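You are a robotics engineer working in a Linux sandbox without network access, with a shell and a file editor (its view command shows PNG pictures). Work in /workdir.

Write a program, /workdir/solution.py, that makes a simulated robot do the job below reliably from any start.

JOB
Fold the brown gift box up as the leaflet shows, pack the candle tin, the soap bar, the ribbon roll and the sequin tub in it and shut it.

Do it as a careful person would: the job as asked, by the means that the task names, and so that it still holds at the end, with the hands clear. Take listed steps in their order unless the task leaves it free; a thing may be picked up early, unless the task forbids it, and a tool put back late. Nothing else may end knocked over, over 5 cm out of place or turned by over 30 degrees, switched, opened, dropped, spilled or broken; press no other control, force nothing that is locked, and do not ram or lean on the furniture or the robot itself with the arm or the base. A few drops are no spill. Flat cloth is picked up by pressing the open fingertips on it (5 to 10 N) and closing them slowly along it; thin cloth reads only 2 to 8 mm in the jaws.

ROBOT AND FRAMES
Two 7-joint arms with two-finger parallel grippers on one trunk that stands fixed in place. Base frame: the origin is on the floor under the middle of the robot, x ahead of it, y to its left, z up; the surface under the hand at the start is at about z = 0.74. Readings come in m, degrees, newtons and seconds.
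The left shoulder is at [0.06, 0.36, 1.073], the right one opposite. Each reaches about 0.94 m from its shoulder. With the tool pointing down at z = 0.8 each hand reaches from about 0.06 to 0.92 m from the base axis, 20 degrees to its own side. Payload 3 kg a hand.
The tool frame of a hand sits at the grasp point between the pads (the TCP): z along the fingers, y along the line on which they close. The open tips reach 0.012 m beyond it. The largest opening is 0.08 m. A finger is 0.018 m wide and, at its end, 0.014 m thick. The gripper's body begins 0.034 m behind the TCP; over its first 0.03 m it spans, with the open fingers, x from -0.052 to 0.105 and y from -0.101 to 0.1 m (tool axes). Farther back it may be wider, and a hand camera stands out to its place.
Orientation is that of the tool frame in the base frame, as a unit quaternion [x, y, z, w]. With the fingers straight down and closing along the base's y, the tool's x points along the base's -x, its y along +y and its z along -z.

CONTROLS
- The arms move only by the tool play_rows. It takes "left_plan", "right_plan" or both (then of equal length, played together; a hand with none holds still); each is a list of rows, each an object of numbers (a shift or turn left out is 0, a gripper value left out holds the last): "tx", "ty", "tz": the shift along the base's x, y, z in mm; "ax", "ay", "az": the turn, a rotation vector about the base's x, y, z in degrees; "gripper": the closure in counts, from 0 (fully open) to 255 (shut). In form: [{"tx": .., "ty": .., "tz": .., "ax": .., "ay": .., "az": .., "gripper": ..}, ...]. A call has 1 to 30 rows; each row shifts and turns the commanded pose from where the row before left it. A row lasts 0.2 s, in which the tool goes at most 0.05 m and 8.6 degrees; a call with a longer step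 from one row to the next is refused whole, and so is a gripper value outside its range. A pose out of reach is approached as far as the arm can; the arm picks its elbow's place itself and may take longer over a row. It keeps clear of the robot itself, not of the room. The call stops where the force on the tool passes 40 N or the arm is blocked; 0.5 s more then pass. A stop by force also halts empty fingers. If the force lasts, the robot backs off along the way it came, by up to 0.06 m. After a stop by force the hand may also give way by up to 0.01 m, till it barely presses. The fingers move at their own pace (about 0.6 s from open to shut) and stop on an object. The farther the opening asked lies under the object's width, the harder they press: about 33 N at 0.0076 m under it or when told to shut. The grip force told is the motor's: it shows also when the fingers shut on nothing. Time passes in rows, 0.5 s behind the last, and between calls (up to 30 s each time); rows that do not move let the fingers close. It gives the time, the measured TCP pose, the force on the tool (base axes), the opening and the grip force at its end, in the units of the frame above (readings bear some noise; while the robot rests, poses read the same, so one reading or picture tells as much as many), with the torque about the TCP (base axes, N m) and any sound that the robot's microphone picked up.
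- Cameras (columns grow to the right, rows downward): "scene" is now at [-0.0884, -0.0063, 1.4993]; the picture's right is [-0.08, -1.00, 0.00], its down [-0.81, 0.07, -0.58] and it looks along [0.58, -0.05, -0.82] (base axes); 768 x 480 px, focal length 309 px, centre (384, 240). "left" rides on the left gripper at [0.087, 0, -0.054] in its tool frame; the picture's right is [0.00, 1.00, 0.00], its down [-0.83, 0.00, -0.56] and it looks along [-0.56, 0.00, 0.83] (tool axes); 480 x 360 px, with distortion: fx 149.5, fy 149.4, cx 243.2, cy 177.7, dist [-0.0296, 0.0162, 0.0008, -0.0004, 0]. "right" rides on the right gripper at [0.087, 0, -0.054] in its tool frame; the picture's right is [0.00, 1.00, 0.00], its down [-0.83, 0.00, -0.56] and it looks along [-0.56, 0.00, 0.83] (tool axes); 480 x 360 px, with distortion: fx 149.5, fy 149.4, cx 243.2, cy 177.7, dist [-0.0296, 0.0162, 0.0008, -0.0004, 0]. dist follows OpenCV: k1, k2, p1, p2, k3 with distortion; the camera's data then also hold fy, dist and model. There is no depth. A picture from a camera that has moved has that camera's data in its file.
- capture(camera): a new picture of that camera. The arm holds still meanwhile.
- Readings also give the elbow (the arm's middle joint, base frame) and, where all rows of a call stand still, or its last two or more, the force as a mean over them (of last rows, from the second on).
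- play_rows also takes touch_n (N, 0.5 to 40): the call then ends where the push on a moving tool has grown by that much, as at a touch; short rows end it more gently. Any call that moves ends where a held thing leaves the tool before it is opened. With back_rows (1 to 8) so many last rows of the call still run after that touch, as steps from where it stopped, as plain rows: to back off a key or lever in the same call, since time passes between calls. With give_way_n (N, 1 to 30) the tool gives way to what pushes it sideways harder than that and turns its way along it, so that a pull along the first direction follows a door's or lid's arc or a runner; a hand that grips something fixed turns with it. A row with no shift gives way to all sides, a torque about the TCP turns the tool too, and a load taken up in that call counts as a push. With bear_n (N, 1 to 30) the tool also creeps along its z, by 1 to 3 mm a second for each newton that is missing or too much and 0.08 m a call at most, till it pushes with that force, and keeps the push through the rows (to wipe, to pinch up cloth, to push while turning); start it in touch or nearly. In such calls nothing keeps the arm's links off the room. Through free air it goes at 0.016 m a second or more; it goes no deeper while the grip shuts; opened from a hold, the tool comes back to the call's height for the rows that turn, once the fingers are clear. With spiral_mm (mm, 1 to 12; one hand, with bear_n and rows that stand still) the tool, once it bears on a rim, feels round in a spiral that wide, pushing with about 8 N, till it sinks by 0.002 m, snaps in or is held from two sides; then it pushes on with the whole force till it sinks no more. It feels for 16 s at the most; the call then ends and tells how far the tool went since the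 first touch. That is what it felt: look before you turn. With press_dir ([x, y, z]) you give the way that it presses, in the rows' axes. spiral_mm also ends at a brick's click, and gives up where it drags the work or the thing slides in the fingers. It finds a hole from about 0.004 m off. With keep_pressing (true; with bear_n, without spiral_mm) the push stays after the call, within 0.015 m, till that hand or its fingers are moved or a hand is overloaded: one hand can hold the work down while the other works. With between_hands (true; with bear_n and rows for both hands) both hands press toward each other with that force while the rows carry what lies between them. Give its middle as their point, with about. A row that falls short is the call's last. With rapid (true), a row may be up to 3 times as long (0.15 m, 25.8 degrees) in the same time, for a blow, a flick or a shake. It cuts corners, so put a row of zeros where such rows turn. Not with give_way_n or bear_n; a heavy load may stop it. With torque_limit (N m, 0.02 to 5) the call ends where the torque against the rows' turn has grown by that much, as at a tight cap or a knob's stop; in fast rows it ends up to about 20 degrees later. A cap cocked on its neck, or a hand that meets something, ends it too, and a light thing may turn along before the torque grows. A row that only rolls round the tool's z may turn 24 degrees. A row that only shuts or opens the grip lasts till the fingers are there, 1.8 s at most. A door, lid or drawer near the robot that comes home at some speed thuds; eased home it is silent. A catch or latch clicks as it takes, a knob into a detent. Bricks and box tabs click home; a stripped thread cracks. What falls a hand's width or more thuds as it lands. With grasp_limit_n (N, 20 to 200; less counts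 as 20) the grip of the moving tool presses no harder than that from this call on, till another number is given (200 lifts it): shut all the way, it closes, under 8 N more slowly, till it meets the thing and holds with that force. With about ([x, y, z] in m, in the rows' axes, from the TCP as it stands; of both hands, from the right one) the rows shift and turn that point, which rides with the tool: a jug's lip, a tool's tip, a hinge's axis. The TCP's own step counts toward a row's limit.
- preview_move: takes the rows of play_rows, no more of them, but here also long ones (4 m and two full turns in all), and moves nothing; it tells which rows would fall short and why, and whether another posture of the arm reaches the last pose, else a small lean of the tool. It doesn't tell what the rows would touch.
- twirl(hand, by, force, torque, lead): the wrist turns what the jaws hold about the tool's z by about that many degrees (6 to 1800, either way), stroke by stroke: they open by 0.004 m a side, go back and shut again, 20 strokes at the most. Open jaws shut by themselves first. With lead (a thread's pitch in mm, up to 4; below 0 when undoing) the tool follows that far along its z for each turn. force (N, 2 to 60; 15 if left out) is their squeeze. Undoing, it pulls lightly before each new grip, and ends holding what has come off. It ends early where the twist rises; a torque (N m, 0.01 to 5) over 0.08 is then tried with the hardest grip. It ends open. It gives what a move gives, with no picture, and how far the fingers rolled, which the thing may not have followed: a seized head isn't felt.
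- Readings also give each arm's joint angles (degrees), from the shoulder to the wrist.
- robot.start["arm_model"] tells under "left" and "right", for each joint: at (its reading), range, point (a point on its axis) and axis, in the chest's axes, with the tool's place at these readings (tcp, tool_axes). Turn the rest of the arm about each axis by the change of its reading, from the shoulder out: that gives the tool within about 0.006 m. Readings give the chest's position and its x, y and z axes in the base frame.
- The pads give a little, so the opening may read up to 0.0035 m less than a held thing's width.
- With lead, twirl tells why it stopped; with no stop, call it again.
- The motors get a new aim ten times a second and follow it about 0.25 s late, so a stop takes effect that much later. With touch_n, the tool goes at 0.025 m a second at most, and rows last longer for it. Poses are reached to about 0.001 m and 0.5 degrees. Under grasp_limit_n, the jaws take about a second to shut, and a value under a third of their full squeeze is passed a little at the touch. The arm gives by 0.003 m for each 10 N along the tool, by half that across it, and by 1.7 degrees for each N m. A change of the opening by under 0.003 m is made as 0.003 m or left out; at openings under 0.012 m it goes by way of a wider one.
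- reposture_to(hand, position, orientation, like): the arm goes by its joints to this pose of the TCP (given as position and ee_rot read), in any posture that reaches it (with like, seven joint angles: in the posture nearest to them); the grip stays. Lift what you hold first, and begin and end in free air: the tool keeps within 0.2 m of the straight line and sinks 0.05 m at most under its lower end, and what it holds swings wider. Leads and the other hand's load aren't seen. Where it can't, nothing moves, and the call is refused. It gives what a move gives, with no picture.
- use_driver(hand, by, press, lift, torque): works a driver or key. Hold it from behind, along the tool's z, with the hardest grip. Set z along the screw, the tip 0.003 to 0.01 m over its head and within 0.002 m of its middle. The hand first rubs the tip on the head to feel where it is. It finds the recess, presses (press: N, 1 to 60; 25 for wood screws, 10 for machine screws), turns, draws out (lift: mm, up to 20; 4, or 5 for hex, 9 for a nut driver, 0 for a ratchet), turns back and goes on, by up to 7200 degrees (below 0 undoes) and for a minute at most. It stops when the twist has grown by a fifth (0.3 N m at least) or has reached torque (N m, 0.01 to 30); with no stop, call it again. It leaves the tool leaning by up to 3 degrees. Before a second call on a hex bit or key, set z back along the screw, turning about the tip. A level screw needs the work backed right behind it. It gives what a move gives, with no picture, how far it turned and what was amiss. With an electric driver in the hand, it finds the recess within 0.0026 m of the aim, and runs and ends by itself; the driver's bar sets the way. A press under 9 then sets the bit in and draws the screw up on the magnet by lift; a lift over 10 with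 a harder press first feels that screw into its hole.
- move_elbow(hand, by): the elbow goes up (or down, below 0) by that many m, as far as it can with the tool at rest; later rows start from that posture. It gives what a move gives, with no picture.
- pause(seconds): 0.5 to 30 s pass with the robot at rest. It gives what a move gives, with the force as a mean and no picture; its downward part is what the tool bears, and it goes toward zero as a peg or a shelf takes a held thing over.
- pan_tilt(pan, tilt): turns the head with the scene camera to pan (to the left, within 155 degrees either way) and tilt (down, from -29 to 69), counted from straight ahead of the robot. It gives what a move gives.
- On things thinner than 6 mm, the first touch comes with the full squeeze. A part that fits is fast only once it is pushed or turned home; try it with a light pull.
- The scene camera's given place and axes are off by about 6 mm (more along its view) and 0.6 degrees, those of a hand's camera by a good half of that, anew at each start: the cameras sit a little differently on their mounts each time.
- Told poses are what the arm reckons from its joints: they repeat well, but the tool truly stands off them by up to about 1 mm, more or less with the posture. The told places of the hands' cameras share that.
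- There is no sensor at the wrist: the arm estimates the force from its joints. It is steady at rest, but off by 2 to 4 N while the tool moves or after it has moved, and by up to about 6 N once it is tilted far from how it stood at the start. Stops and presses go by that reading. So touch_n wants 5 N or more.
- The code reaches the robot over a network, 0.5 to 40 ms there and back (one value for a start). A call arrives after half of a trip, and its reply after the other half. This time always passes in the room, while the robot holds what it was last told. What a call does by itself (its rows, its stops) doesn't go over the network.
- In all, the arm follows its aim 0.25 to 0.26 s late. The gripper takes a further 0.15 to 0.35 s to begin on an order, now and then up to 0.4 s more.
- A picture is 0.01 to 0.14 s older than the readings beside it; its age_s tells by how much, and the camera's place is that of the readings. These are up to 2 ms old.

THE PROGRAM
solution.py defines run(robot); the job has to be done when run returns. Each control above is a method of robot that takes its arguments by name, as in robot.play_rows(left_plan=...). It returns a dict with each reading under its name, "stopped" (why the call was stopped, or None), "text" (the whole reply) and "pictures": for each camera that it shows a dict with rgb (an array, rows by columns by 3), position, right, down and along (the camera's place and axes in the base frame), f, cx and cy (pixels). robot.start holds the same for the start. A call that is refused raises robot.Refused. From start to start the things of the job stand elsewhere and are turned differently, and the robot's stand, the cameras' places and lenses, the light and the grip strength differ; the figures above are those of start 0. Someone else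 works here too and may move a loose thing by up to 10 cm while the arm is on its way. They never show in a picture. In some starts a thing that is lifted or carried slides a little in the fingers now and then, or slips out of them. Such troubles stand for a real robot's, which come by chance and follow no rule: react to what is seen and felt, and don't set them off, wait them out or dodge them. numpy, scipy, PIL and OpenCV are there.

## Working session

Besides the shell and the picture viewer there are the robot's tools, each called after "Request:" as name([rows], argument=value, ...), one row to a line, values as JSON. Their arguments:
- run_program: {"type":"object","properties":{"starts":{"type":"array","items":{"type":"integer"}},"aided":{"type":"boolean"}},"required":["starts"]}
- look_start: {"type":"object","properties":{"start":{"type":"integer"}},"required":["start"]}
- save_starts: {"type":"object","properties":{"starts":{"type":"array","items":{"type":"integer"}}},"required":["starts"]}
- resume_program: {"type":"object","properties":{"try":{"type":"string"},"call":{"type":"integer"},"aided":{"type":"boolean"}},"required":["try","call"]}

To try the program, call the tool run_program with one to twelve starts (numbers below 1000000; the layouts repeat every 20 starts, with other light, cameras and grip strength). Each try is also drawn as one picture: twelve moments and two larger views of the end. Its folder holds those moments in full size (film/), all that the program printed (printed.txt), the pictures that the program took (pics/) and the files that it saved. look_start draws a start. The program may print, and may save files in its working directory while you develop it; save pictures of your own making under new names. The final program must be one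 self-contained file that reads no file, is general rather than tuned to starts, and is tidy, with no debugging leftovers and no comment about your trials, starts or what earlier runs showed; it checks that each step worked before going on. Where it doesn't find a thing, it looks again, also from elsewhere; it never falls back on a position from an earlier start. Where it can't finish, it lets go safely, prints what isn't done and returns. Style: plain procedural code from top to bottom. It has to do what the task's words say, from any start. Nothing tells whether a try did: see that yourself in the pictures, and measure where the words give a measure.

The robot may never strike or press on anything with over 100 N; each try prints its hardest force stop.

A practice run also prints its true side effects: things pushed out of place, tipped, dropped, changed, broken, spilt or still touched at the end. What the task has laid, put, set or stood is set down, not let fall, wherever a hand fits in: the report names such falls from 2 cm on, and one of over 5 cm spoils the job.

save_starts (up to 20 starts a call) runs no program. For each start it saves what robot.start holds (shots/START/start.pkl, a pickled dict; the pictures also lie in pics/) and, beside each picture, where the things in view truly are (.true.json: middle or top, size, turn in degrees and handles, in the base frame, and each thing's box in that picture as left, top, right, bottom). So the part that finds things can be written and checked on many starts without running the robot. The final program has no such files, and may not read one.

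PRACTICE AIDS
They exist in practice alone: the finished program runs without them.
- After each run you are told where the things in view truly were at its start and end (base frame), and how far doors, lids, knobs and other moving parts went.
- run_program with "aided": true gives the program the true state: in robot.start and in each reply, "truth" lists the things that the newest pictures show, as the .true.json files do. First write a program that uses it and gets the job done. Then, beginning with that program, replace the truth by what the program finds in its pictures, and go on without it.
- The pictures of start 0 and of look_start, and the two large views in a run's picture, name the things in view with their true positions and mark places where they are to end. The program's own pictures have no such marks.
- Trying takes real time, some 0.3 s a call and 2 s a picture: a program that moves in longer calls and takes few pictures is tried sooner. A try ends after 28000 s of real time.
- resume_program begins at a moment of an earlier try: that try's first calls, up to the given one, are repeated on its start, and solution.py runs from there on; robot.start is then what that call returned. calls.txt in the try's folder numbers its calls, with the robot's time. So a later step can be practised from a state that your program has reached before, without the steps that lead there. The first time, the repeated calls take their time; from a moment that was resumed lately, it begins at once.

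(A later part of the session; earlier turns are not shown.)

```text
truly, at the start (base frame, m): brown gift box middle [0.476, -0.074, 0.741], turned -4.0 degrees; candle tin middle [0.444, -0.346, 0.753], turned -82.0 degrees; brown gift box inside top [0.476, -0.072, 0.743], turned -4.0 degrees; soap bar middle [0.678, -0.381, 0.752], turned -56.0 degrees; ribbon roll middle [0.645, 0.291, 0.75], turned -101.0 degrees; sequin tub middle [0.54, 0.365, 0.752], turned -84.0 degrees; brown gift box right front ear middle [0.591, -0.2, 0.741], turned to -0.0 degrees (shut 90.0, open 0.0); brown gift box right lid wing middle [0.605, 0.153, 0.741], turned to 0.0 degrees (shut 90.0, open 0.0); brown gift box lid flap middle [0.499, 0.265, 0.741], turned to 0.0 degrees (shut 90.0, open 0.0); brown gift box inner wall middle [0.464, -0.251, 0.741], turned to -0.0 degrees (shut 90.0, open 0.0); brown gift box wall top middle [0.466, -0.222, 0.741], turned to -0.0 degrees (shut 90.0, open 0.0); brown gift box front wall middle [0.468, -0.192, 0.741], turned to -0.0 degrees (shut 90.0, open 0.0); brown gift box lid middle [0.492, 0.157, 0.741], turned to 0.0 degrees (shut 90.0, open 0.0); brown gift box right side middle [0.599, -0.082, 0.741], turned to 0.0 degrees (shut 90.0, open 0.0); brown gift box right back ear middle [0.607, 0.035, 0.741], turned to 0.0 degrees (shut 90.0, open 0.0); gift box leaflet middle [0.841, 0.039, 0.873], turned -98.0 degrees
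truly, at the end (base frame, m): brown gift box middle [0.445, -0.025, 0.741], turned 0.0 degrees; brown gift box wall top middle [0.445, -0.114, 0.795], turned to 89.7 degrees (shut 90.0, open 0.0); brown gift box front wall middle [0.445, -0.117, 0.768], turned to 89.5 degrees (shut 90.0, open 0.0); brown gift box inner wall middle [0.445, -0.11, 0.768], turned to 89.6 degrees (shut 90.0, open 0.0); brown gift box lid flap middle [0.445, -0.105, 0.769], turned to 86.5 degrees (shut 90.0, open 0.0); brown gift box lid middle [0.445, -0.018, 0.793], turned to 93.3 degrees (shut 90.0, open 0.0); brown gift box left lid wing middle [0.353, -0.021, 0.772], turned to 89.3 degrees (shut 90.0, open 0.0); brown gift box right side middle [0.542, -0.026, 0.768], turned to 90.1 degrees (shut 90.0, open 0.0); brown gift box left side middle [0.349, -0.025, 0.768], turned to 90.1 degrees (shut 90.0, open 0.0); brown gift box back wall middle [0.446, 0.068, 0.768], turned to 87.7 degrees (shut 90.0, open 0.0); gift box leaflet middle [0.841, 0.039, 0.873], turned -98.0 degrees
truly, parts that move: brown gift box right front ear turns from 90 (shut) to 0 (open) degrees: -0 at the start, -69.2 to 156.1 on the way, 89.6 at the end; brown gift box right lid wing turns from 90 (shut) to 0 (open) degrees: 0 at the start, 0 to 159.5 on the way, 89.6 at the end; brown gift box lid flap turns from 90 (shut) to 0 (open) degrees: 0 at the start, 0 to 135.6 on the way, 86.5 at the end; brown gift box inner wall turns from 90 (shut) to 0 (open) degrees: -0 at the start, -0 to 109 on the way, 89.6 at the end; brown gift box wall top turns from 90 (shut) to 0 (open) degrees: -0 at the start, -0 to 97.2 on the way, 89.7 at the end; brown gift box front wall turns from 90 (shut) to 0 (open) degrees: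 -0 at the start, -0 to 90.2 on the way, 89.5 at the end; brown gift box lid turns from 90 (shut) to 0 (open) degrees: 0 at the start, -1.1 to 93.3 on the way, 93.3 at the end; brown gift box right side turns from 90 (shut) to 0 (open) degrees: 0 at the start, 0 to 158.1 on the way, 90.1 at the end
The box is folded, packed and shut.

start 133: the program ran to its end; ended at 983 s after 541 calls; force stops 1, the hardest at 40 N; side effects: none; picture: runs/084_start133/film.png
truly, at the start (base frame, m): brown gift box middle [0.539, -0.041, 0.741], turned -16.0 degrees; candle tin middle [0.602, -0.44, 0.753], turned -171.0 degrees; brown gift box inside top [0.54, -0.039, 0.743], turned -16.0 degrees; soap bar middle [0.711, -0.321, 0.752], turned -165.0 degrees; ribbon roll middle [0.621, 0.365, 0.75], turned -38.0 degrees; sequin tub middle [0.488, 0.364, 0.752], turned -28.0 degrees; brown gift box right front ear middle [0.626, -0.187, 0.741], turned to -0.0 degrees (shut 90.0, open 0.0); brown gift box inner wall middle [0.491, -0.211, 0.741], turned to -0.0 degrees (shut 90.0, open 0.0); brown gift box wall top middle [0.499, -0.183, 0.741], turned to -0.0 degrees (shut 90.0, open 0.0); brown gift box front wall middle [0.507, -0.154, 0.741], turned to -0.0 degrees (shut 90.0, open 0.0); brown gift box lid middle [0.602, 0.182, 0.741], turned to 0.0 degrees (shut 90.0, open 0.0); brown gift box lid flap middle [0.631, 0.287, 0.741], turned to 0.0 degrees (shut 90.0, open 0.0); brown gift box left lid wing middle [0.494, 0.216, 0.741], turned to 0.0 degrees (shut 90.0, open 0.0); brown gift box right lid wing middle [0.711, 0.155, 0.741], turned to 0.0 degrees (shut 90.0, open 0.0); brown gift box back wall middle [0.571, 0.073, 0.741],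 turned to -0.0 degrees (shut 90.0, open 0.0); brown gift box right side middle [0.658, -0.074, 0.741], turned to 0.0 degrees (shut 90.0, open 0.0)
truly, at the end (base frame, m): brown gift box middle [0.491, -0.036, 0.741], turned -1.0 degrees; brown gift box wall top middle [0.49, -0.125, 0.795], turned to 88.2 degrees (shut 90.0, open 0.0); brown gift box front wall middle [0.49, -0.128, 0.768], turned to 89.5 degrees (shut 90.0, open 0.0); brown gift box inner wall middle [0.49, -0.121, 0.769], turned to 91.0 degrees (shut 90.0, open 0.0); brown gift box lid flap middle [0.49, -0.116, 0.769], turned to 86.5 degrees (shut 90.0, open 0.0); brown gift box lid middle [0.491, -0.029, 0.793], turned to 93.3 degrees (shut 90.0, open 0.0); brown gift box right side middle [0.587, -0.037, 0.768], turned to 89.6 degrees (shut 90.0, open 0.0); brown gift box left side middle [0.395, -0.035, 0.768], turned to 91.1 degrees (shut 90.0, open 0.0); brown gift box back wall middle [0.492, 0.057, 0.768], turned to 87.7 degrees (shut 90.0, open 0.0); gift box leaflet middle [0.872, -0.045, 0.873], turned -91.0 degrees
truly, parts that move: brown gift box right front ear turns from 90 (shut) to 0 (open) degrees: -0 at the start, -69.4 to 157.3 on the way, 89.6 at the end; brown gift box inner wall turns from 90 (shut) to 0 (open) degrees: -0 at the start, -0 to 109.8 on the way, 91 at the end; brown gift box wall top turns from 90 (shut) to 0 (open) degrees: -0 at the start, -0 to 97.3 on the way, 88.2 at the end; brown gift box front wall turns from 90 (shut) to 0 (open) degrees: -0 at the start, -0 to 90.4 on the way, 89.5 at the end; brown gift box lid turns from 90 (shut) to 0 (open) degrees: 0 at the start, -1.1 to 93.3 on the way, 93.3 at the end; brown gift box lid flap turns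 from 90 (shut) to 0 (open) degrees: 0 at the start, 0 to 135.4 on the way, 86.5 at the end; brown gift box left lid wing turns from 90 (shut) to 0 (open) degrees: 0 at the start, 0 to 159.8 on the way, 89.6 at the end; brown gift box right lid wing turns from 90 (shut) to 0 (open) degrees: 0 at the start, 0 to 158.6 on the way, 90.2 at the end
The box is folded, packed and shut.

start 134: the program ran to its end; ended at 1020 s after 580 calls; force stops 1, the hardest at 40 N; side effects: none; picture: runs/084_start134/film.png
truly, at the start (base frame, m): brown gift box middle [0.643, 0.041, 0.741], turned 28.0 degrees; candle tin middle [0.842, -0.303, 0.753], turned -137.0 degrees; brown gift box inside top [0.643, 0.042, 0.743], turned 28.0 degrees; soap bar middle [0.64, -0.457, 0.752], turned -13.0 degrees; ribbon roll middle [0.597, 0.484, 0.75], turned -75.0 degrees; sequin tub middle [0.722, 0.419, 0.752], turned -93.0 degrees; brown gift box left front ear middle [0.591, -0.121, 0.741], turned to -0.0 degrees (shut 90.0, open 0.0); brown gift box inner wall middle [0.728, -0.116, 0.741], turned to -0.0 degrees (shut 90.0, open 0.0); brown gift box wall top middle [0.714, -0.09, 0.741], turned to -0.0 degrees (shut 90.0, open 0.0); brown gift box front wall middle [0.7, -0.063, 0.741], turned to -0.0 degrees (shut 90.0, open 0.0); brown gift box right lid wing middle [0.631, 0.301, 0.741], turned to 0.0 degrees (shut 90.0, open 0.0); brown gift box left side middle [0.535, -0.018, 0.741], turned to 0.0 degrees (shut 90.0, open 0.0); brown gift box lid middle [0.534, 0.244, 0.741], turned to 0.0 degrees (shut 90.0, open 0.0); brown gift box lid flap middle [0.482, 0.34, 0.741], turned to 0.0 degrees (shut 90.0, open 0.0); brown gift box right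 back ear middle [0.696, 0.203, 0.741], turned to 0.0 degrees (shut 90.0, open 0.0); brown gift box right front ear middle [0.808, -0.004, 0.741], turned to -0.0 degrees (shut 90.0, open 0.0)
truly, at the end (base frame, m): brown gift box wall top middle [0.592, -0.146, 0.795], turned to 88.9 degrees (shut 90.0, open 0.0); brown gift box front wall middle [0.592, -0.149, 0.768], turned to 89.5 degrees (shut 90.0, open 0.0); brown gift box inner wall middle [0.592, -0.142, 0.769], turned to 90.3 degrees (shut 90.0, open 0.0); brown gift box lid flap middle [0.592, -0.137, 0.771], turned to 87.0 degrees (shut 90.0, open 0.0); brown gift box lid middle [0.591, -0.05, 0.794], turned to 92.8 degrees (shut 90.0, open 0.0); brown gift box right side middle [0.688, -0.056, 0.768], turned to 89.9 degrees (shut 90.0, open 0.0); brown gift box left lid wing middle [0.499, -0.054, 0.773], turned to 89.5 degrees (shut 90.0, open 0.0); brown gift box left side middle [0.495, -0.058, 0.768], turned to 90.1 degrees (shut 90.0, open 0.0); brown gift box back wall middle [0.59, 0.036, 0.768], turned to 87.6 degrees (shut 90.0, open 0.0); gift box leaflet middle [0.977, 0.073, 0.873], turned -87.0 degrees
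truly, parts that move: brown gift box left front ear turns from 90 (shut) to 0 (open) degrees: -0 at the start, -68.7 to 156.9 on the way, 89.6 at the end; brown gift box inner wall turns from 90 (shut) to 0 (open) degrees: -0 at the start, -0 to 109.7 on the way, 90.3 at the end; brown gift box wall top turns from 90 (shut) to 0 (open) degrees: -0 at the start, -0 to 97.3 on the way, 88.9 at the end; brown gift box front wall turns from 90 (shut) to 0 (open) degrees: -0 at the start, -0 to 90.5 on the way, 89.5 at the end; brown gift box right lid wing turns from 90 (shut) to 0 (open) degrees: 0 at the start, 0 to 155.8 on the way, 89.1 at the end; brown gift box left side turns from 90 (shut) to 0 (open) degrees: 0 at the start, -0.8 to 157.9 on the way, 90.1 at the end; brown gift box lid turns from 90 (shut) to 0 (open) degrees: 0 at the start, -1.1 to 92.8 on the way, 92.8 at the end; brown gift box lid flap turns from 90 (shut) to 0 (open) degrees: 0 at the start, 0 to 134.3 on the way, 87 at the end
The box is folded, packed and shut.

start 135: the program ran to its end; ended at 1009 s after 545 calls; force stops 0; side effects: none; picture: runs/084_start135/film.png
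truly, at the start (base frame, m): brown gift box middle [0.592, 0.023, 0.741], turned 28.0 degrees; candle tin middle [0.535, -0.355, 0.753], turned 95.0 degrees; brown gift box inside top [0.591, 0.024, 0.743], turned 28.0 degrees; soap bar middle [0.479, -0.461, 0.752], turned -60.0 degrees; ribbon roll middle [0.491, 0.47, 0.75], turned 45.0 degrees; sequin tub middle [0.61, 0.449, 0.752], turned 40.0 degrees; brown gift box right back ear middle [0.646, 0.184, 0.741], turned to 0.0 degrees (shut 90.0, open 0.0); brown gift box right lid wing middle [0.583, 0.283, 0.741], turned to 0.0 degrees (shut 90.0, open 0.0); brown gift box back wall middle [0.537, 0.128, 0.741], turned to -0.0 degrees (shut 90.0, open 0.0); brown gift box lid middle [0.485, 0.228, 0.741], turned to 0.0 degrees (shut 90.0, open 0.0); brown gift box left front ear middle [0.537, -0.138, 0.741], turned to -0.0 degrees (shut 90.0, open 0.0); brown gift box left side middle [0.483, -0.034, 0.741], turned to 0.0 degrees (shut 90.0, open 0.0); brown gift box right side middle [0.701, 0.08, 0.741], turned to 0.0 degrees (shut 90.0, open 0.0); brown gift box wall top middle [0.661, -0.108, 0.741], turned to -0.0 degrees (shut 90.0, open 0.0); brown gift box lid flap middle [0.434, 0.324, 0.741], turned to 0.0 degrees (shut 90.0, open 0.0); brown gift box front wall middle [0.647, -0.082, 0.741], turned to -0.0 degrees (shut 90.0, open 0.0)
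truly, at the end (base frame, m): brown gift box wall top middle [0.445, -0.108, 0.795], turned to 88.7 degrees (shut 90.0, open 0.0); brown gift box front wall middle [0.445, -0.111, 0.768], turned to 89.5 degrees (shut 90.0, open 0.0); brown gift box inner wall middle [0.445, -0.104, 0.769], turned to 90.5 degrees (shut 90.0, open 0.0); brown gift box lid flap middle [0.445, -0.1, 0.772], turned to 87.2 degrees (shut 90.0, open 0.0); brown gift box lid middle [0.444, -0.012, 0.794], turned to 92.5 degrees (shut 90.0, open 0.0); brown gift box right side middle [0.54, -0.018, 0.768], turned to 90.8 degrees (shut 90.0, open 0.0); brown gift box left lid wing middle [0.352, -0.017, 0.773], turned to 89.7 degrees (shut 90.0, open 0.0); brown gift box left side middle [0.348, -0.02, 0.768], turned to 90.3 degrees (shut 90.0, open 0.0); brown gift box back wall middle [0.443, 0.073, 0.768], turned to 87.6 degrees (shut 90.0, open 0.0)
truly, parts that move: brown gift box right back ear turns from 90 (shut) to 0 (open) degrees: 0 at the start, -69.7 to 158.8 on the way, 89.5 at the end; brown gift box right lid wing turns from 90 (shut) to 0 (open) degrees: 0 at the start, 0 to 161.3 on the way, 90.1 at the end; brown gift box back wall turns from 90 (shut) to 0 (open) degrees: -0 at the start, -0.7 to 90.5 on the way, 87.6 at the end; brown gift box lid turns from 90 (shut) to 0 (open) degrees: 0 at the start, -1 to 92.5 on the way, 92.5 at the end; brown gift box left front ear turns from 90 (shut) to 0 (open) degrees: -0 at the start, -70.4 to 156.8 on the way, 89.6 at the end; brown gift box left side turns from 90 (shut) to 0 (open) degrees: 0 at the start, -0.1 to 158.4 on the way, 90.3 at the end; brown gift box right side turns from 90 (shut) to 0 (open) degrees: 0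 at the start, 0 to 158.2 on the way, 90.8 at the end; brown gift box wall top turns from 90 (shut) to 0 (open) degrees: -0 at the start, -0 to 97.4 on the way, 88.7 at the end
The box is folded, packed and shut.

start 136: the program ran to its end; ended at 992 s after 546 calls; force stops 0; side effects: none; picture: runs/084_start136/film.png
truly, at the start (base frame, m): brown gift box middle [0.43, 0.018, 0.741], turned -8.0 degrees; candle tin middle [0.398, -0.3, 0.753], turned 26.0 degrees; brown gift box inside top [0.43, 0.02, 0.743], turned -8.0 degrees; soap bar middle [0.557, -0.331, 0.752], turned -33.0 degrees; ribbon roll middle [0.389, 0.457, 0.75], turned 162.0 degrees; sequin tub middle [0.675, 0.334, 0.752], turned 119.0 degrees; brown gift box lid middle [0.46, 0.247, 0.741], turned to 0.0 degrees (shut 90.0, open 0.0); brown gift box lid flap middle [0.475, 0.355, 0.741], turned to 0.0 degrees (shut 90.0, open 0.0); brown gift box right lid wing middle [0.573, 0.236, 0.741], turned to 0.0 degrees (shut 90.0, open 0.0); brown gift box left lid wing middle [0.349, 0.266, 0.741], turned to 0.0 degrees (shut 90.0, open 0.0); gift box leaflet middle [0.793, -0.103, 0.873], turned -90.0 degrees; brown gift box back wall middle [0.445, 0.135, 0.741], turned to -0.0 degrees (shut 90.0, open 0.0); brown gift box right front ear middle [0.536, -0.115, 0.741], turned to -0.0 degrees (shut 90.0, open 0.0); brown gift box right back ear middle [0.567, 0.118, 0.741], turned to 0.0 degrees (shut 90.0, open 0.0); brown gift box left back ear middle [0.323, 0.151, 0.741], turned to 0.0 degrees (shut 90.0, open 0.0); brown gift box inner wall middle [0.406, -0.158, 0.741], turned to -0.0 degrees (shut 90.0, open 0.0)
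truly, at the end (base frame, m): brown gift box wall top middle [0.347, -0.099, 0.795], turned to 89.6 degrees (shut 90.0, open 0.0); brown gift box front wall middle [0.347, -0.102, 0.768], turned to 89.5 degrees (shut 90.0, open 0.0); brown gift box inner wall middle [0.347, -0.095, 0.768], turned to 89.6 degrees (shut 90.0, open 0.0); brown gift box lid flap middle [0.347, -0.091, 0.771], turned to 86.9 degrees (shut 90.0, open 0.0); brown gift box lid middle [0.349, -0.003, 0.794], turned to 92.9 degrees (shut 90.0, open 0.0); brown gift box left lid wing middle [0.257, -0.005, 0.773], turned to 90.2 degrees (shut 90.0, open 0.0); brown gift box left side middle [0.253, -0.009, 0.768], turned to 91.3 degrees (shut 90.0, open 0.0); brown gift box right side middle [0.444, -0.012, 0.768], turned to 91.4 degrees (shut 90.0, open 0.0); brown gift box back wall middle [0.35, 0.082, 0.768], turned to 87.7 degrees (shut 90.0, open 0.0); gift box leaflet middle [0.793, -0.103, 0.873], turned -90.0 degrees
truly, parts that move: brown gift box lid turns from 90 (shut) to 0 (open) degrees: 0 at the start, -1.1 to 92.9 on the way, 92.9 at the end; brown gift box lid flap turns from 90 (shut) to 0 (open) degrees: 0 at the start, 0 to 135.8 on the way, 86.9 at the end; brown gift box right lid wing turns from 90 (shut) to 0 (open) degrees: 0 at the start, 0 to 160.6 on the way, 89.8 at the end; brown gift box left lid wing turns from 90 (shut) to 0 (open) degrees: 0 at the start, 0 to 159.4 on the way, 90.2 at the end; brown gift box back wall turns from 90 (shut) to 0 (open) degrees: -0 at the start, -0.2 to 90.5 on the way, 87.7 at the end; brown gift box right front ear turns from 90 (shut) to 0 (open) degrees: -0 at the start, -69 to 156.4 on the way, 89.6 at the end; brown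 gift box right back ear turns from 90 (shut) to 0 (open) degrees: 0 at the start, -68.9 to 159.3 on the way, 89.9 at the end; brown gift box left back ear turns from 90 (shut) to 0 (open) degrees: 0 at the start, -70.7 to 159.6 on the way, 89.8 at the end
The box is folded, packed and shut.

start 137: the program ran to its end; ended at 981 s after 549 calls; force stops 0; side effects: none; picture: runs/084_start137/film.png
truly, at the start (base frame, m): brown gift box middle [0.442, 0.016, 0.741], turned -3.0 degrees; candle tin middle [0.344, -0.355, 0.753], turned 4.0 degrees; brown gift box inside top [0.442, 0.018, 0.743], turned -3.0 degrees; soap bar middle [0.635, -0.272, 0.752], turned 105.0 degrees; ribbon roll middle [0.364, 0.415, 0.75], turned 76.0 degrees; sequin tub middle [0.593, 0.411, 0.752], turned 85.0 degrees; brown gift box lid middle [0.453, 0.247, 0.741], turned to 0.0 degrees (shut 90.0, open 0.0); brown gift box right lid wing middle [0.566, 0.245, 0.741], turned to 0.0 degrees (shut 90.0, open 0.0); brown gift box lid flap middle [0.458, 0.355, 0.741], turned to 0.0 degrees (shut 90.0, open 0.0); brown gift box back wall middle [0.447, 0.134, 0.741], turned to -0.0 degrees (shut 90.0, open 0.0); brown gift box left lid wing middle [0.34, 0.256, 0.741], turned to 0.0 degrees (shut 90.0, open 0.0); brown gift box right front ear middle [0.559, -0.107, 0.741], turned to -0.0 degrees (shut 90.0, open 0.0); brown gift box right back ear middle [0.57, 0.127, 0.741], turned to 0.0 degrees (shut 90.0, open 0.0); brown gift box left back ear middle [0.324, 0.139, 0.741], turned to 0.0 degrees (shut 90.0, open 0.0); brown gift box inner wall middle [0.433, -0.161, 0.741], turned to -0.0 degrees (shut 90.0, open 0.0); brown gift box wall top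 middle [0.435, -0.132, 0.741], turned to -0.0 degrees (shut 90.0, open 0.0)
truly, at the end (base frame, m): brown gift box middle [0.35, -0.009, 0.741], turned 1.0 degrees; brown gift box wall top middle [0.351, -0.098, 0.795], turned to 89.9 degrees (shut 90.0, open 0.0); brown gift box front wall middle [0.351, -0.101, 0.768], turned to 89.5 degrees (shut 90.0, open 0.0); brown gift box inner wall middle [0.351, -0.094, 0.768], turned to 89.3 degrees (shut 90.0, open 0.0); brown gift box lid flap middle [0.351, -0.089, 0.77], turned to 86.6 degrees (shut 90.0, open 0.0); brown gift box lid middle [0.349, -0.002, 0.793], turned to 93.2 degrees (shut 90.0, open 0.0); brown gift box right side middle [0.446, -0.008, 0.768], turned to 90.1 degrees (shut 90.0, open 0.0); brown gift box left side middle [0.254, -0.01, 0.768], turned to 91.4 degrees (shut 90.0, open 0.0); brown gift box back wall middle [0.348, 0.084, 0.768], turned to 87.7 degrees (shut 90.0, open 0.0); gift box leaflet middle [0.747, 0.095, 0.873], turned -80.0 degrees
truly, parts that move: brown gift box lid turns from 90 (shut) to 0 (open) degrees: 0 at the start, -1.2 to 93.2 on the way, 93.2 at the end; brown gift box right lid wing turns from 90 (shut) to 0 (open) degrees: 0 at the start, 0 to 160.8 on the way, 90.1 at the end; brown gift box lid flap turns from 90 (shut) to 0 (open) degrees: 0 at the start, 0 to 135.4 on the way, 86.6 at the end; brown gift box back wall turns from 90 (shut) to 0 (open) degrees: -0 at the start, -0.2 to 90.5 on the way, 87.7 at the end; brown gift box left lid wing turns from 90 (shut) to 0 (open) degrees: 0 at the start, 0 to 157.4 on the way, 90.2 at the end; brown gift box right front ear turns from 90 (shut) to 0 (open) degrees: -0 at the start, -68.7 to 156.1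 on the way, 89.6 at the end; brown gift box right back ear turns from 90 (shut) to 0 (open) degrees: 0 at the start, -68.7 to 158.7 on the way, 89.5 at the end; brown gift box left back ear turns from 90 (shut) to 0 (open) degrees: 0 at the start, -70.8 to 159.6 on the way, 89.8 at the end
The box is folded, packed and shut.

start 138: the program ran to its end; ended at 995 s after 534 calls; force stops 0; side effects: none; picture: runs/084_start138/film.png
truly, at the start (base frame, m): brown gift box middle [0.538, -0.035, 0.741], turned 20.0 degrees; candle tin middle [0.772, -0.462, 0.753], turned 0.0 degrees; brown gift box inside top [0.537, -0.034, 0.743], turned 20.0 degrees; soap bar middle [0.738, -0.354, 0.752], turned 68.0 degrees; ribbon roll middle [0.465, 0.41, 0.75], turned -40.0 degrees; sequin tub middle [0.57, 0.419, 0.752], turned 123.0 degrees; brown gift box right back ear middle [0.614, 0.117, 0.741], turned to 0.0 degrees (shut 90.0, open 0.0); brown gift box right lid wing middle [0.564, 0.224, 0.741], turned to 0.0 degrees (shut 90.0, open 0.0); brown gift box left front ear middle [0.462, -0.187, 0.741], turned to -0.0 degrees (shut 90.0, open 0.0); brown gift box back wall middle [0.498, 0.076, 0.741], turned to -0.0 degrees (shut 90.0, open 0.0); brown gift box inner wall middle [0.598, -0.202, 0.741], turned to -0.0 degrees (shut 90.0, open 0.0); brown gift box lid middle [0.46, 0.182, 0.741], turned to -0.0 degrees (shut 90.0, open 0.0); brown gift box right side middle [0.654, 0.007, 0.741], turned to 0.0 degrees (shut 90.0, open 0.0); brown gift box wall top middle [0.588, -0.175, 0.741], turned to -0.0 degrees (shut 90.0, open 0.0); brown gift box front wall middle [0.578, -0.146, 0.741], turned to -0.0 degrees (shut 90.0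, open 0.0); brown gift box lid flap middle [0.423, 0.284, 0.741], turned to 0.0 degrees (shut 90.0, open 0.0)
truly, at the end (base frame, m): brown gift box wall top middle [0.495, -0.124, 0.795], turned to 90.3 degrees (shut 90.0, open 0.0); brown gift box front wall middle [0.496, -0.128, 0.768], turned to 89.5 degrees (shut 90.0, open 0.0); brown gift box inner wall middle [0.495, -0.12, 0.768], turned to 89.0 degrees (shut 90.0, open 0.0); brown gift box lid middle [0.492, -0.029, 0.792], turned to 93.7 degrees (shut 90.0, open 0.0); brown gift box right side middle [0.589, -0.033, 0.768], turned to 90.2 degrees (shut 90.0, open 0.0); brown gift box left lid wing middle [0.401, -0.035, 0.771], turned to 90.1 degrees (shut 90.0, open 0.0); brown gift box left side middle [0.396, -0.039, 0.768], turned to 90.3 degrees (shut 90.0, open 0.0); brown gift box back wall middle [0.49, 0.057, 0.768], turned to 87.7 degrees (shut 90.0, open 0.0); gift box leaflet middle [0.894, -0.013, 0.873], turned -95.0 degrees
truly, parts that move: brown gift box right back ear turns from 90 (shut) to 0 (open) degrees: 0 at the start, -68 to 158.5 on the way, 89.5 at the end; brown gift box right lid wing turns from 90 (shut) to 0 (open) degrees: 0 at the start, 0 to 160.3 on the way, 89.6 at the end; brown gift box left front ear turns from 90 (shut) to 0 (open) degrees: -0 at the start, -69.2 to 156.8 on the way, 89.6 at the end; brown gift box back wall turns from 90 (shut) to 0 (open) degrees: -0 at the start, -0.4 to 90.5 on the way, 87.7 at the end; brown gift box inner wall turns from 90 (shut) to 0 (open) degrees: -0 at the start, -0 to 109 on the way, 89 at the end; brown gift box lid turns from 90 (shut) to 0 (open) degrees: -0 at the start, -1.2 to 93.7 on the way, 93.7 at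 the end; brown gift box right side turns from 90 (shut) to 0 (open) degrees: 0 at the start, 0 to 157.8 on the way, 90.2 at the end; brown gift box wall top turns from 90 (shut) to 0 (open) degrees: -0 at the start, -0 to 97.5 on the way, 90.3 at the end
The box is folded, packed and shut.

start 139: the program ran to its end; ended at 1027 s after 581 calls; force stops 0; side effects: none; picture: runs/084_start139/film.png
truly, at the start (base frame, m): brown gift box middle [0.618, -0.026, 0.741], turned -28.0 degrees; candle tin middle [0.463, -0.405, 0.753], turned 126.0 degrees; brown gift box inside top [0.618, -0.024, 0.743], turned -28.0 degrees; soap bar middle [0.581, -0.332, 0.752], turned 134.0 degrees; ribbon roll middle [0.462, 0.328, 0.75], turned -126.0 degrees; sequin tub middle [0.709, 0.371, 0.752], turned -111.0 degrees; brown gift box inner wall middle [0.535, -0.183, 0.741], turned to -0.0 degrees (shut 90.0, open 0.0); brown gift box wall top middle [0.549, -0.157, 0.741], turned to -0.0 degrees (shut 90.0, open 0.0); brown gift box front wall middle [0.563, -0.131, 0.741], turned to -0.0 degrees (shut 90.0, open 0.0); brown gift box right front ear middle [0.672, -0.187, 0.741], turned to -0.0 degrees (shut 90.0, open 0.0); brown gift box left lid wing middle [0.627, 0.234, 0.741], turned to 0.0 degrees (shut 90.0, open 0.0); brown gift box left back ear middle [0.563, 0.135, 0.741], turned to 0.0 degrees (shut 90.0, open 0.0); brown gift box left front ear middle [0.454, -0.073, 0.741], turned to -0.0 degrees (shut 90.0, open 0.0); brown gift box lid middle [0.725, 0.179, 0.741], turned to 0.0 degrees (shut 90.0, open 0.0); brown gift box back wall middle [0.673, 0.079, 0.741], turned to -0.0 degrees (shut 90.0, open 0.0); brown gift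 box lid flap middle [0.775, 0.275, 0.741], turned to 0.0 degrees (shut 90.0, open 0.0)
truly, at the end (base frame, m): brown gift box wall top middle [0.497, -0.123, 0.795], turned to 89.6 degrees (shut 90.0, open 0.0); brown gift box front wall middle [0.497, -0.126, 0.768], turned to 89.5 degrees (shut 90.0, open 0.0); brown gift box inner wall middle [0.497, -0.119, 0.768], turned to 89.6 degrees (shut 90.0, open 0.0); brown gift box lid flap middle [0.497, -0.115, 0.769], turned to 86.3 degrees (shut 90.0, open 0.0); brown gift box lid middle [0.496, -0.027, 0.793], turned to 93.5 degrees (shut 90.0, open 0.0); brown gift box right side middle [0.593, -0.034, 0.768], turned to 90.0 degrees (shut 90.0, open 0.0); brown gift box left side middle [0.4, -0.035, 0.768], turned to 90.1 degrees (shut 90.0, open 0.0); brown gift box back wall middle [0.496, 0.058, 0.768], turned to 87.7 degrees (shut 90.0, open 0.0); gift box leaflet middle [0.922, -0.088, 0.873], turned -99.0 degrees
truly, parts that move: brown gift box inner wall turns from 90 (shut) to 0 (open) degrees: -0 at the start, -0 to 100.4 on the way, 89.6 at the end; brown gift box wall top turns from 90 (shut) to 0 (open) degrees: -0 at the start, -0 to 98.2 on the way, 89.6 at the end; brown gift box front wall turns from 90 (shut) to 0 (open) degrees: -0 at the start, -0 to 90.5 on the way, 89.5 at the end; brown gift box right front ear turns from 90 (shut) to 0 (open) degrees: -0 at the start, -69.6 to 156 on the way, 89.6 at the end; brown gift box left lid wing turns from 90 (shut) to 0 (open) degrees: 0 at the start, 0 to 160.4 on the way, 88.3 at the end; brown gift box left back ear turns from 90 (shut) to 0 (open) degrees: 0 at the start, -70.8 to 157.7 on the way, 89.5 at the end; brown gift box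 left front ear turns from 90 (shut) to 0 (open) degrees: -0 at the start, -70.8 to 158.1 on the way, 89.6 at the end; brown gift box lid turns from 90 (shut) to 0 (open) degrees: 0 at the start, -1.2 to 93.5 on the way, 93.5 at the end
The box is folded, packed and shut.

start 121: the program ran to its end; ended at 989 s after 559 calls; force stops 0; side effects: none; picture: runs/084_start121/film.png
truly, at the start (base frame, m): brown gift box middle [0.529, 0.07, 0.741], turned 15.0 degrees; candle tin middle [0.473, -0.189, 0.753], turned 94.0 degrees; brown gift box inside top [0.528, 0.072, 0.743], turned 15.0 degrees; soap bar middle [0.637, -0.334, 0.752], turned 155.0 degrees; ribbon roll middle [0.723, 0.492, 0.75], turned 40.0 degrees; sequin tub middle [0.443, 0.503, 0.752], turned 44.0 degrees; brown gift box lid middle [0.47, 0.294, 0.741], turned to 0.0 degrees (shut 90.0, open 0.0); brown gift box left lid wing middle [0.36, 0.268, 0.741], turned to 0.0 degrees (shut 90.0, open 0.0); brown gift box lid flap middle [0.442, 0.399, 0.741], turned to 0.0 degrees (shut 90.0, open 0.0); brown gift box back wall middle [0.499, 0.184, 0.741], turned to -0.0 degrees (shut 90.0, open 0.0); brown gift box right lid wing middle [0.578, 0.326, 0.741], turned to 0.0 degrees (shut 90.0, open 0.0); brown gift box left back ear middle [0.38, 0.152, 0.741], turned to 0.0 degrees (shut 90.0, open 0.0); brown gift box wall top middle [0.567, -0.073, 0.741], turned to -0.0 degrees (shut 90.0, open 0.0); brown gift box inner wall middle [0.574, -0.102, 0.741], turned to -0.0 degrees (shut 90.0, open 0.0); brown gift box front wall middle [0.559, -0.044, 0.741], turned to -0.0 degrees (shut 90.0, open 0.0); brown gift box left front ear middle [0.44, -0.075, 0.741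], turned to -0.0 degrees (shut 90.0, open 0.0)
truly, at the end (base frame, m): brown gift box wall top middle [0.451, -0.109, 0.795], turned to 90.3 degrees (shut 90.0, open 0.0); brown gift box front wall middle [0.451, -0.112, 0.768], turned to 89.5 degrees (shut 90.0, open 0.0); brown gift box inner wall middle [0.451, -0.105, 0.768], turned to 88.9 degrees (shut 90.0, open 0.0); brown gift box lid flap middle [0.451, -0.1, 0.769], turned to 86.5 degrees (shut 90.0, open 0.0); brown gift box lid middle [0.45, -0.013, 0.793], turned to 93.3 degrees (shut 90.0, open 0.0); brown gift box right side middle [0.546, -0.019, 0.768], turned to 90.0 degrees (shut 90.0, open 0.0); brown gift box left lid wing middle [0.358, -0.017, 0.772], turned to 89.8 degrees (shut 90.0, open 0.0); brown gift box left side middle [0.353, -0.021, 0.768], turned to 90.1 degrees (shut 90.0, open 0.0); brown gift box back wall middle [0.449, 0.073, 0.768], turned to 87.7 degrees (shut 90.0, open 0.0); gift box leaflet middle [0.834, 0.061, 0.873], turned -87.0 degrees
truly, parts that move: brown gift box lid turns from 90 (shut) to 0 (open) degrees: 0 at the start, -0.9 to 93.3 on the way, 93.3 at the end; brown gift box left lid wing turns from 90 (shut) to 0 (open) degrees: 0 at the start, 0 to 159.1 on the way, 89.8 at the end; brown gift box lid flap turns from 90 (shut) to 0 (open) degrees: 0 at the start, 0 to 136.9 on the way, 86.5 at the end; brown gift box back wall turns from 90 (shut) to 0 (open) degrees: -0 at the start, -0.2 to 90.5 on the way, 87.7 at the end; brown gift box right lid wing turns from 90 (shut) to 0 (open) degrees: 0 at the start, 0 to 160 on the way, 90.4 at the end; brown gift box left back ear turns from 90 (shut) to 0 (open) degrees: 0 at the start, -69.6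 to 158.8 on the way, 89.6 at the end; brown gift box wall top turns from 90 (shut) to 0 (open) degrees: -0 at the start, -0 to 97.3 on the way, 90.3 at the end; brown gift box inner wall turns from 90 (shut) to 0 (open) degrees: -0 at the start, -0 to 100.5 on the way, 88.9 at the end
The box is folded, packed and shut.
```

View /workdir/runs/084_start134/film.png

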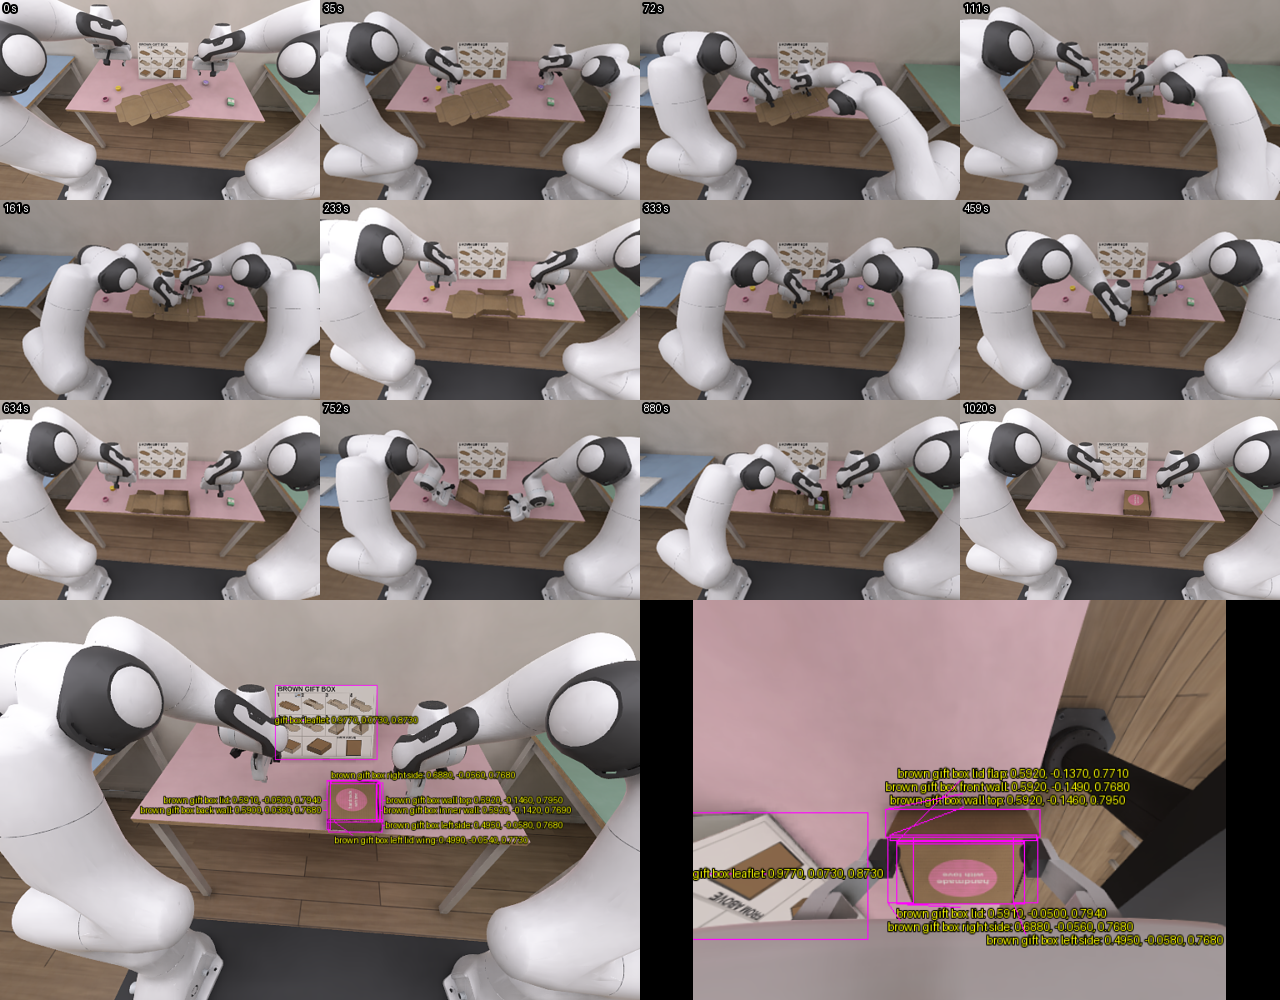

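```bash
cd /workdir && ls runs/084_start134 && ls runs/084_start134/pics | tail -24 && ls runs/084_start134/film && tail -50 runs/084_start134/calls.txt | cut -c1-220
```

```text
calls.txt
film
film.png
pics
printed.txt
solution.py
580_left.json
580_left.png
583_left.json
583_left.png
592_left.json
592_left.png
598_left.json
598_left.png
599_right.json
599_right.png
605_left.json
605_left.png
606_right.json
606_right.png
611_left.json
611_left.png
631_left.json
631_left.png
632_right.json
632_right.png
633_right.json
633_right.png
634_left.json
634_left.png
00_0s.png
01_35s.png
02_72s.png
03_111s.png
04_161s.png
05_233s.png
06_333s.png
07_459s.png
08_634s.png
09_752s.png
10_880s.png
11_1020s.png
531 929.4 s play_rows
532 930.9 s play_rows
533 936.2 s play_rows
534 937.8 s play_rows
535 940.0 s play_rows
536 941.1 s play_rows
537 942.0 s play_rows
538 943.1 s play_rows
539 943.1 s capture
540 944.2 s play_rows
541 946.8 s play_rows
542 947.8 s play_rows
543 948.5 s reposture_to
544 949.3 s reposture_to
545 949.3 s capture
546 949.3 s capture
547 951.1 s play_rows
548 952.2 s play_rows
549 953.2 s play_rows
550 954.0 s reposture_to
551 954.7 s reposture_to
552 954.7 s capture
553 954.7 s capture
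554 961.9 s play_rows
555 963.4 s play_rows
556 965.1 s play_rows
557 965.8 s play_rows
558 965.8 s capture
559 972.6 s play_rows
560 974.5 s play_rows
561 981.1 s play_rows
562 986.8 s play_rows
563 987.7 s play_rows
564 990.2 s play_rows
565 990.9 s play_rows
566 993.0 s play_rows
567 996.0 s play_rows
568 997.3 s play_rows
569 1003.8 s play_rows
570 1005.5 s play_rows
571 1006.7 s play_rows
572 1009.0 s play_rows
573 1010.5 s play_rows
574 1016.4 s play_rows
575 1018.2 s reposture_to
576 1019.0 s reposture_to
577 1019.0 s capture
578 1019.0 s capture
579 1019.6 s capture
580 1019.7 s capture
```

```bash
cd /workdir && python3 - <<'E'
import glob,re
from PIL import Image, ImageDraw
starts=[120,128,131,132,133,134,135,136,137,138,139,121]
W,H=260,200
im=Image.new("RGB",(W*6,H*4))
for i,s in enumerate(starts):
    fs=sorted(glob.glob(f"runs/084_start{s}/pics/*_right.png"),key=lambda f:int(re.search(r"/(\d+)_right",f)[1]))
    before,end=fs[-3],fs[-1]
    for j,f in enumerate((before,end)):
        p=Image.open(f).crop((110,150,370,350))
        ImageDraw.Draw(p).text((3,3),f"{s} {f.split('/')[-1]}",fill=(255,255,0))
        im.paste(p,((i%3*2+j)*W,(i//3)*H))
im.save("/tmp/m084.png")
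E
for s in 120 128 131 132 133 134 135 136 137 138 139 121; do echo -n "$s: "; cat runs/084_start$s/printed.txt | tr '\n' ' '; grep -c reposture runs/084_start$s/calls.txt; done; grep -hvE "^[0-9]+ [0-9.]+ s (play_rows|capture|reposture_to)$" runs/084_start*/calls.txt | head; cmp solution.py dev/main.py && echo same
```

```text
120: The box is folded, packed and shut. 54
128: The box is folded, packed and shut. 54
131: The box is folded, packed and shut. 54
132: The box is folded, packed and shut. 52
133: The box is folded, packed and shut. 54
134: The box is folded, packed and shut. 60
135: The box is folded, packed and shut. 56
136: The box is folded, packed and shut. 54
137: The box is folded, packed and shut. 54
138: The box is folded, packed and shut. 54
139: The box is folded, packed and shut. 58
121: The box is folded, packed and shut. 56
same
```

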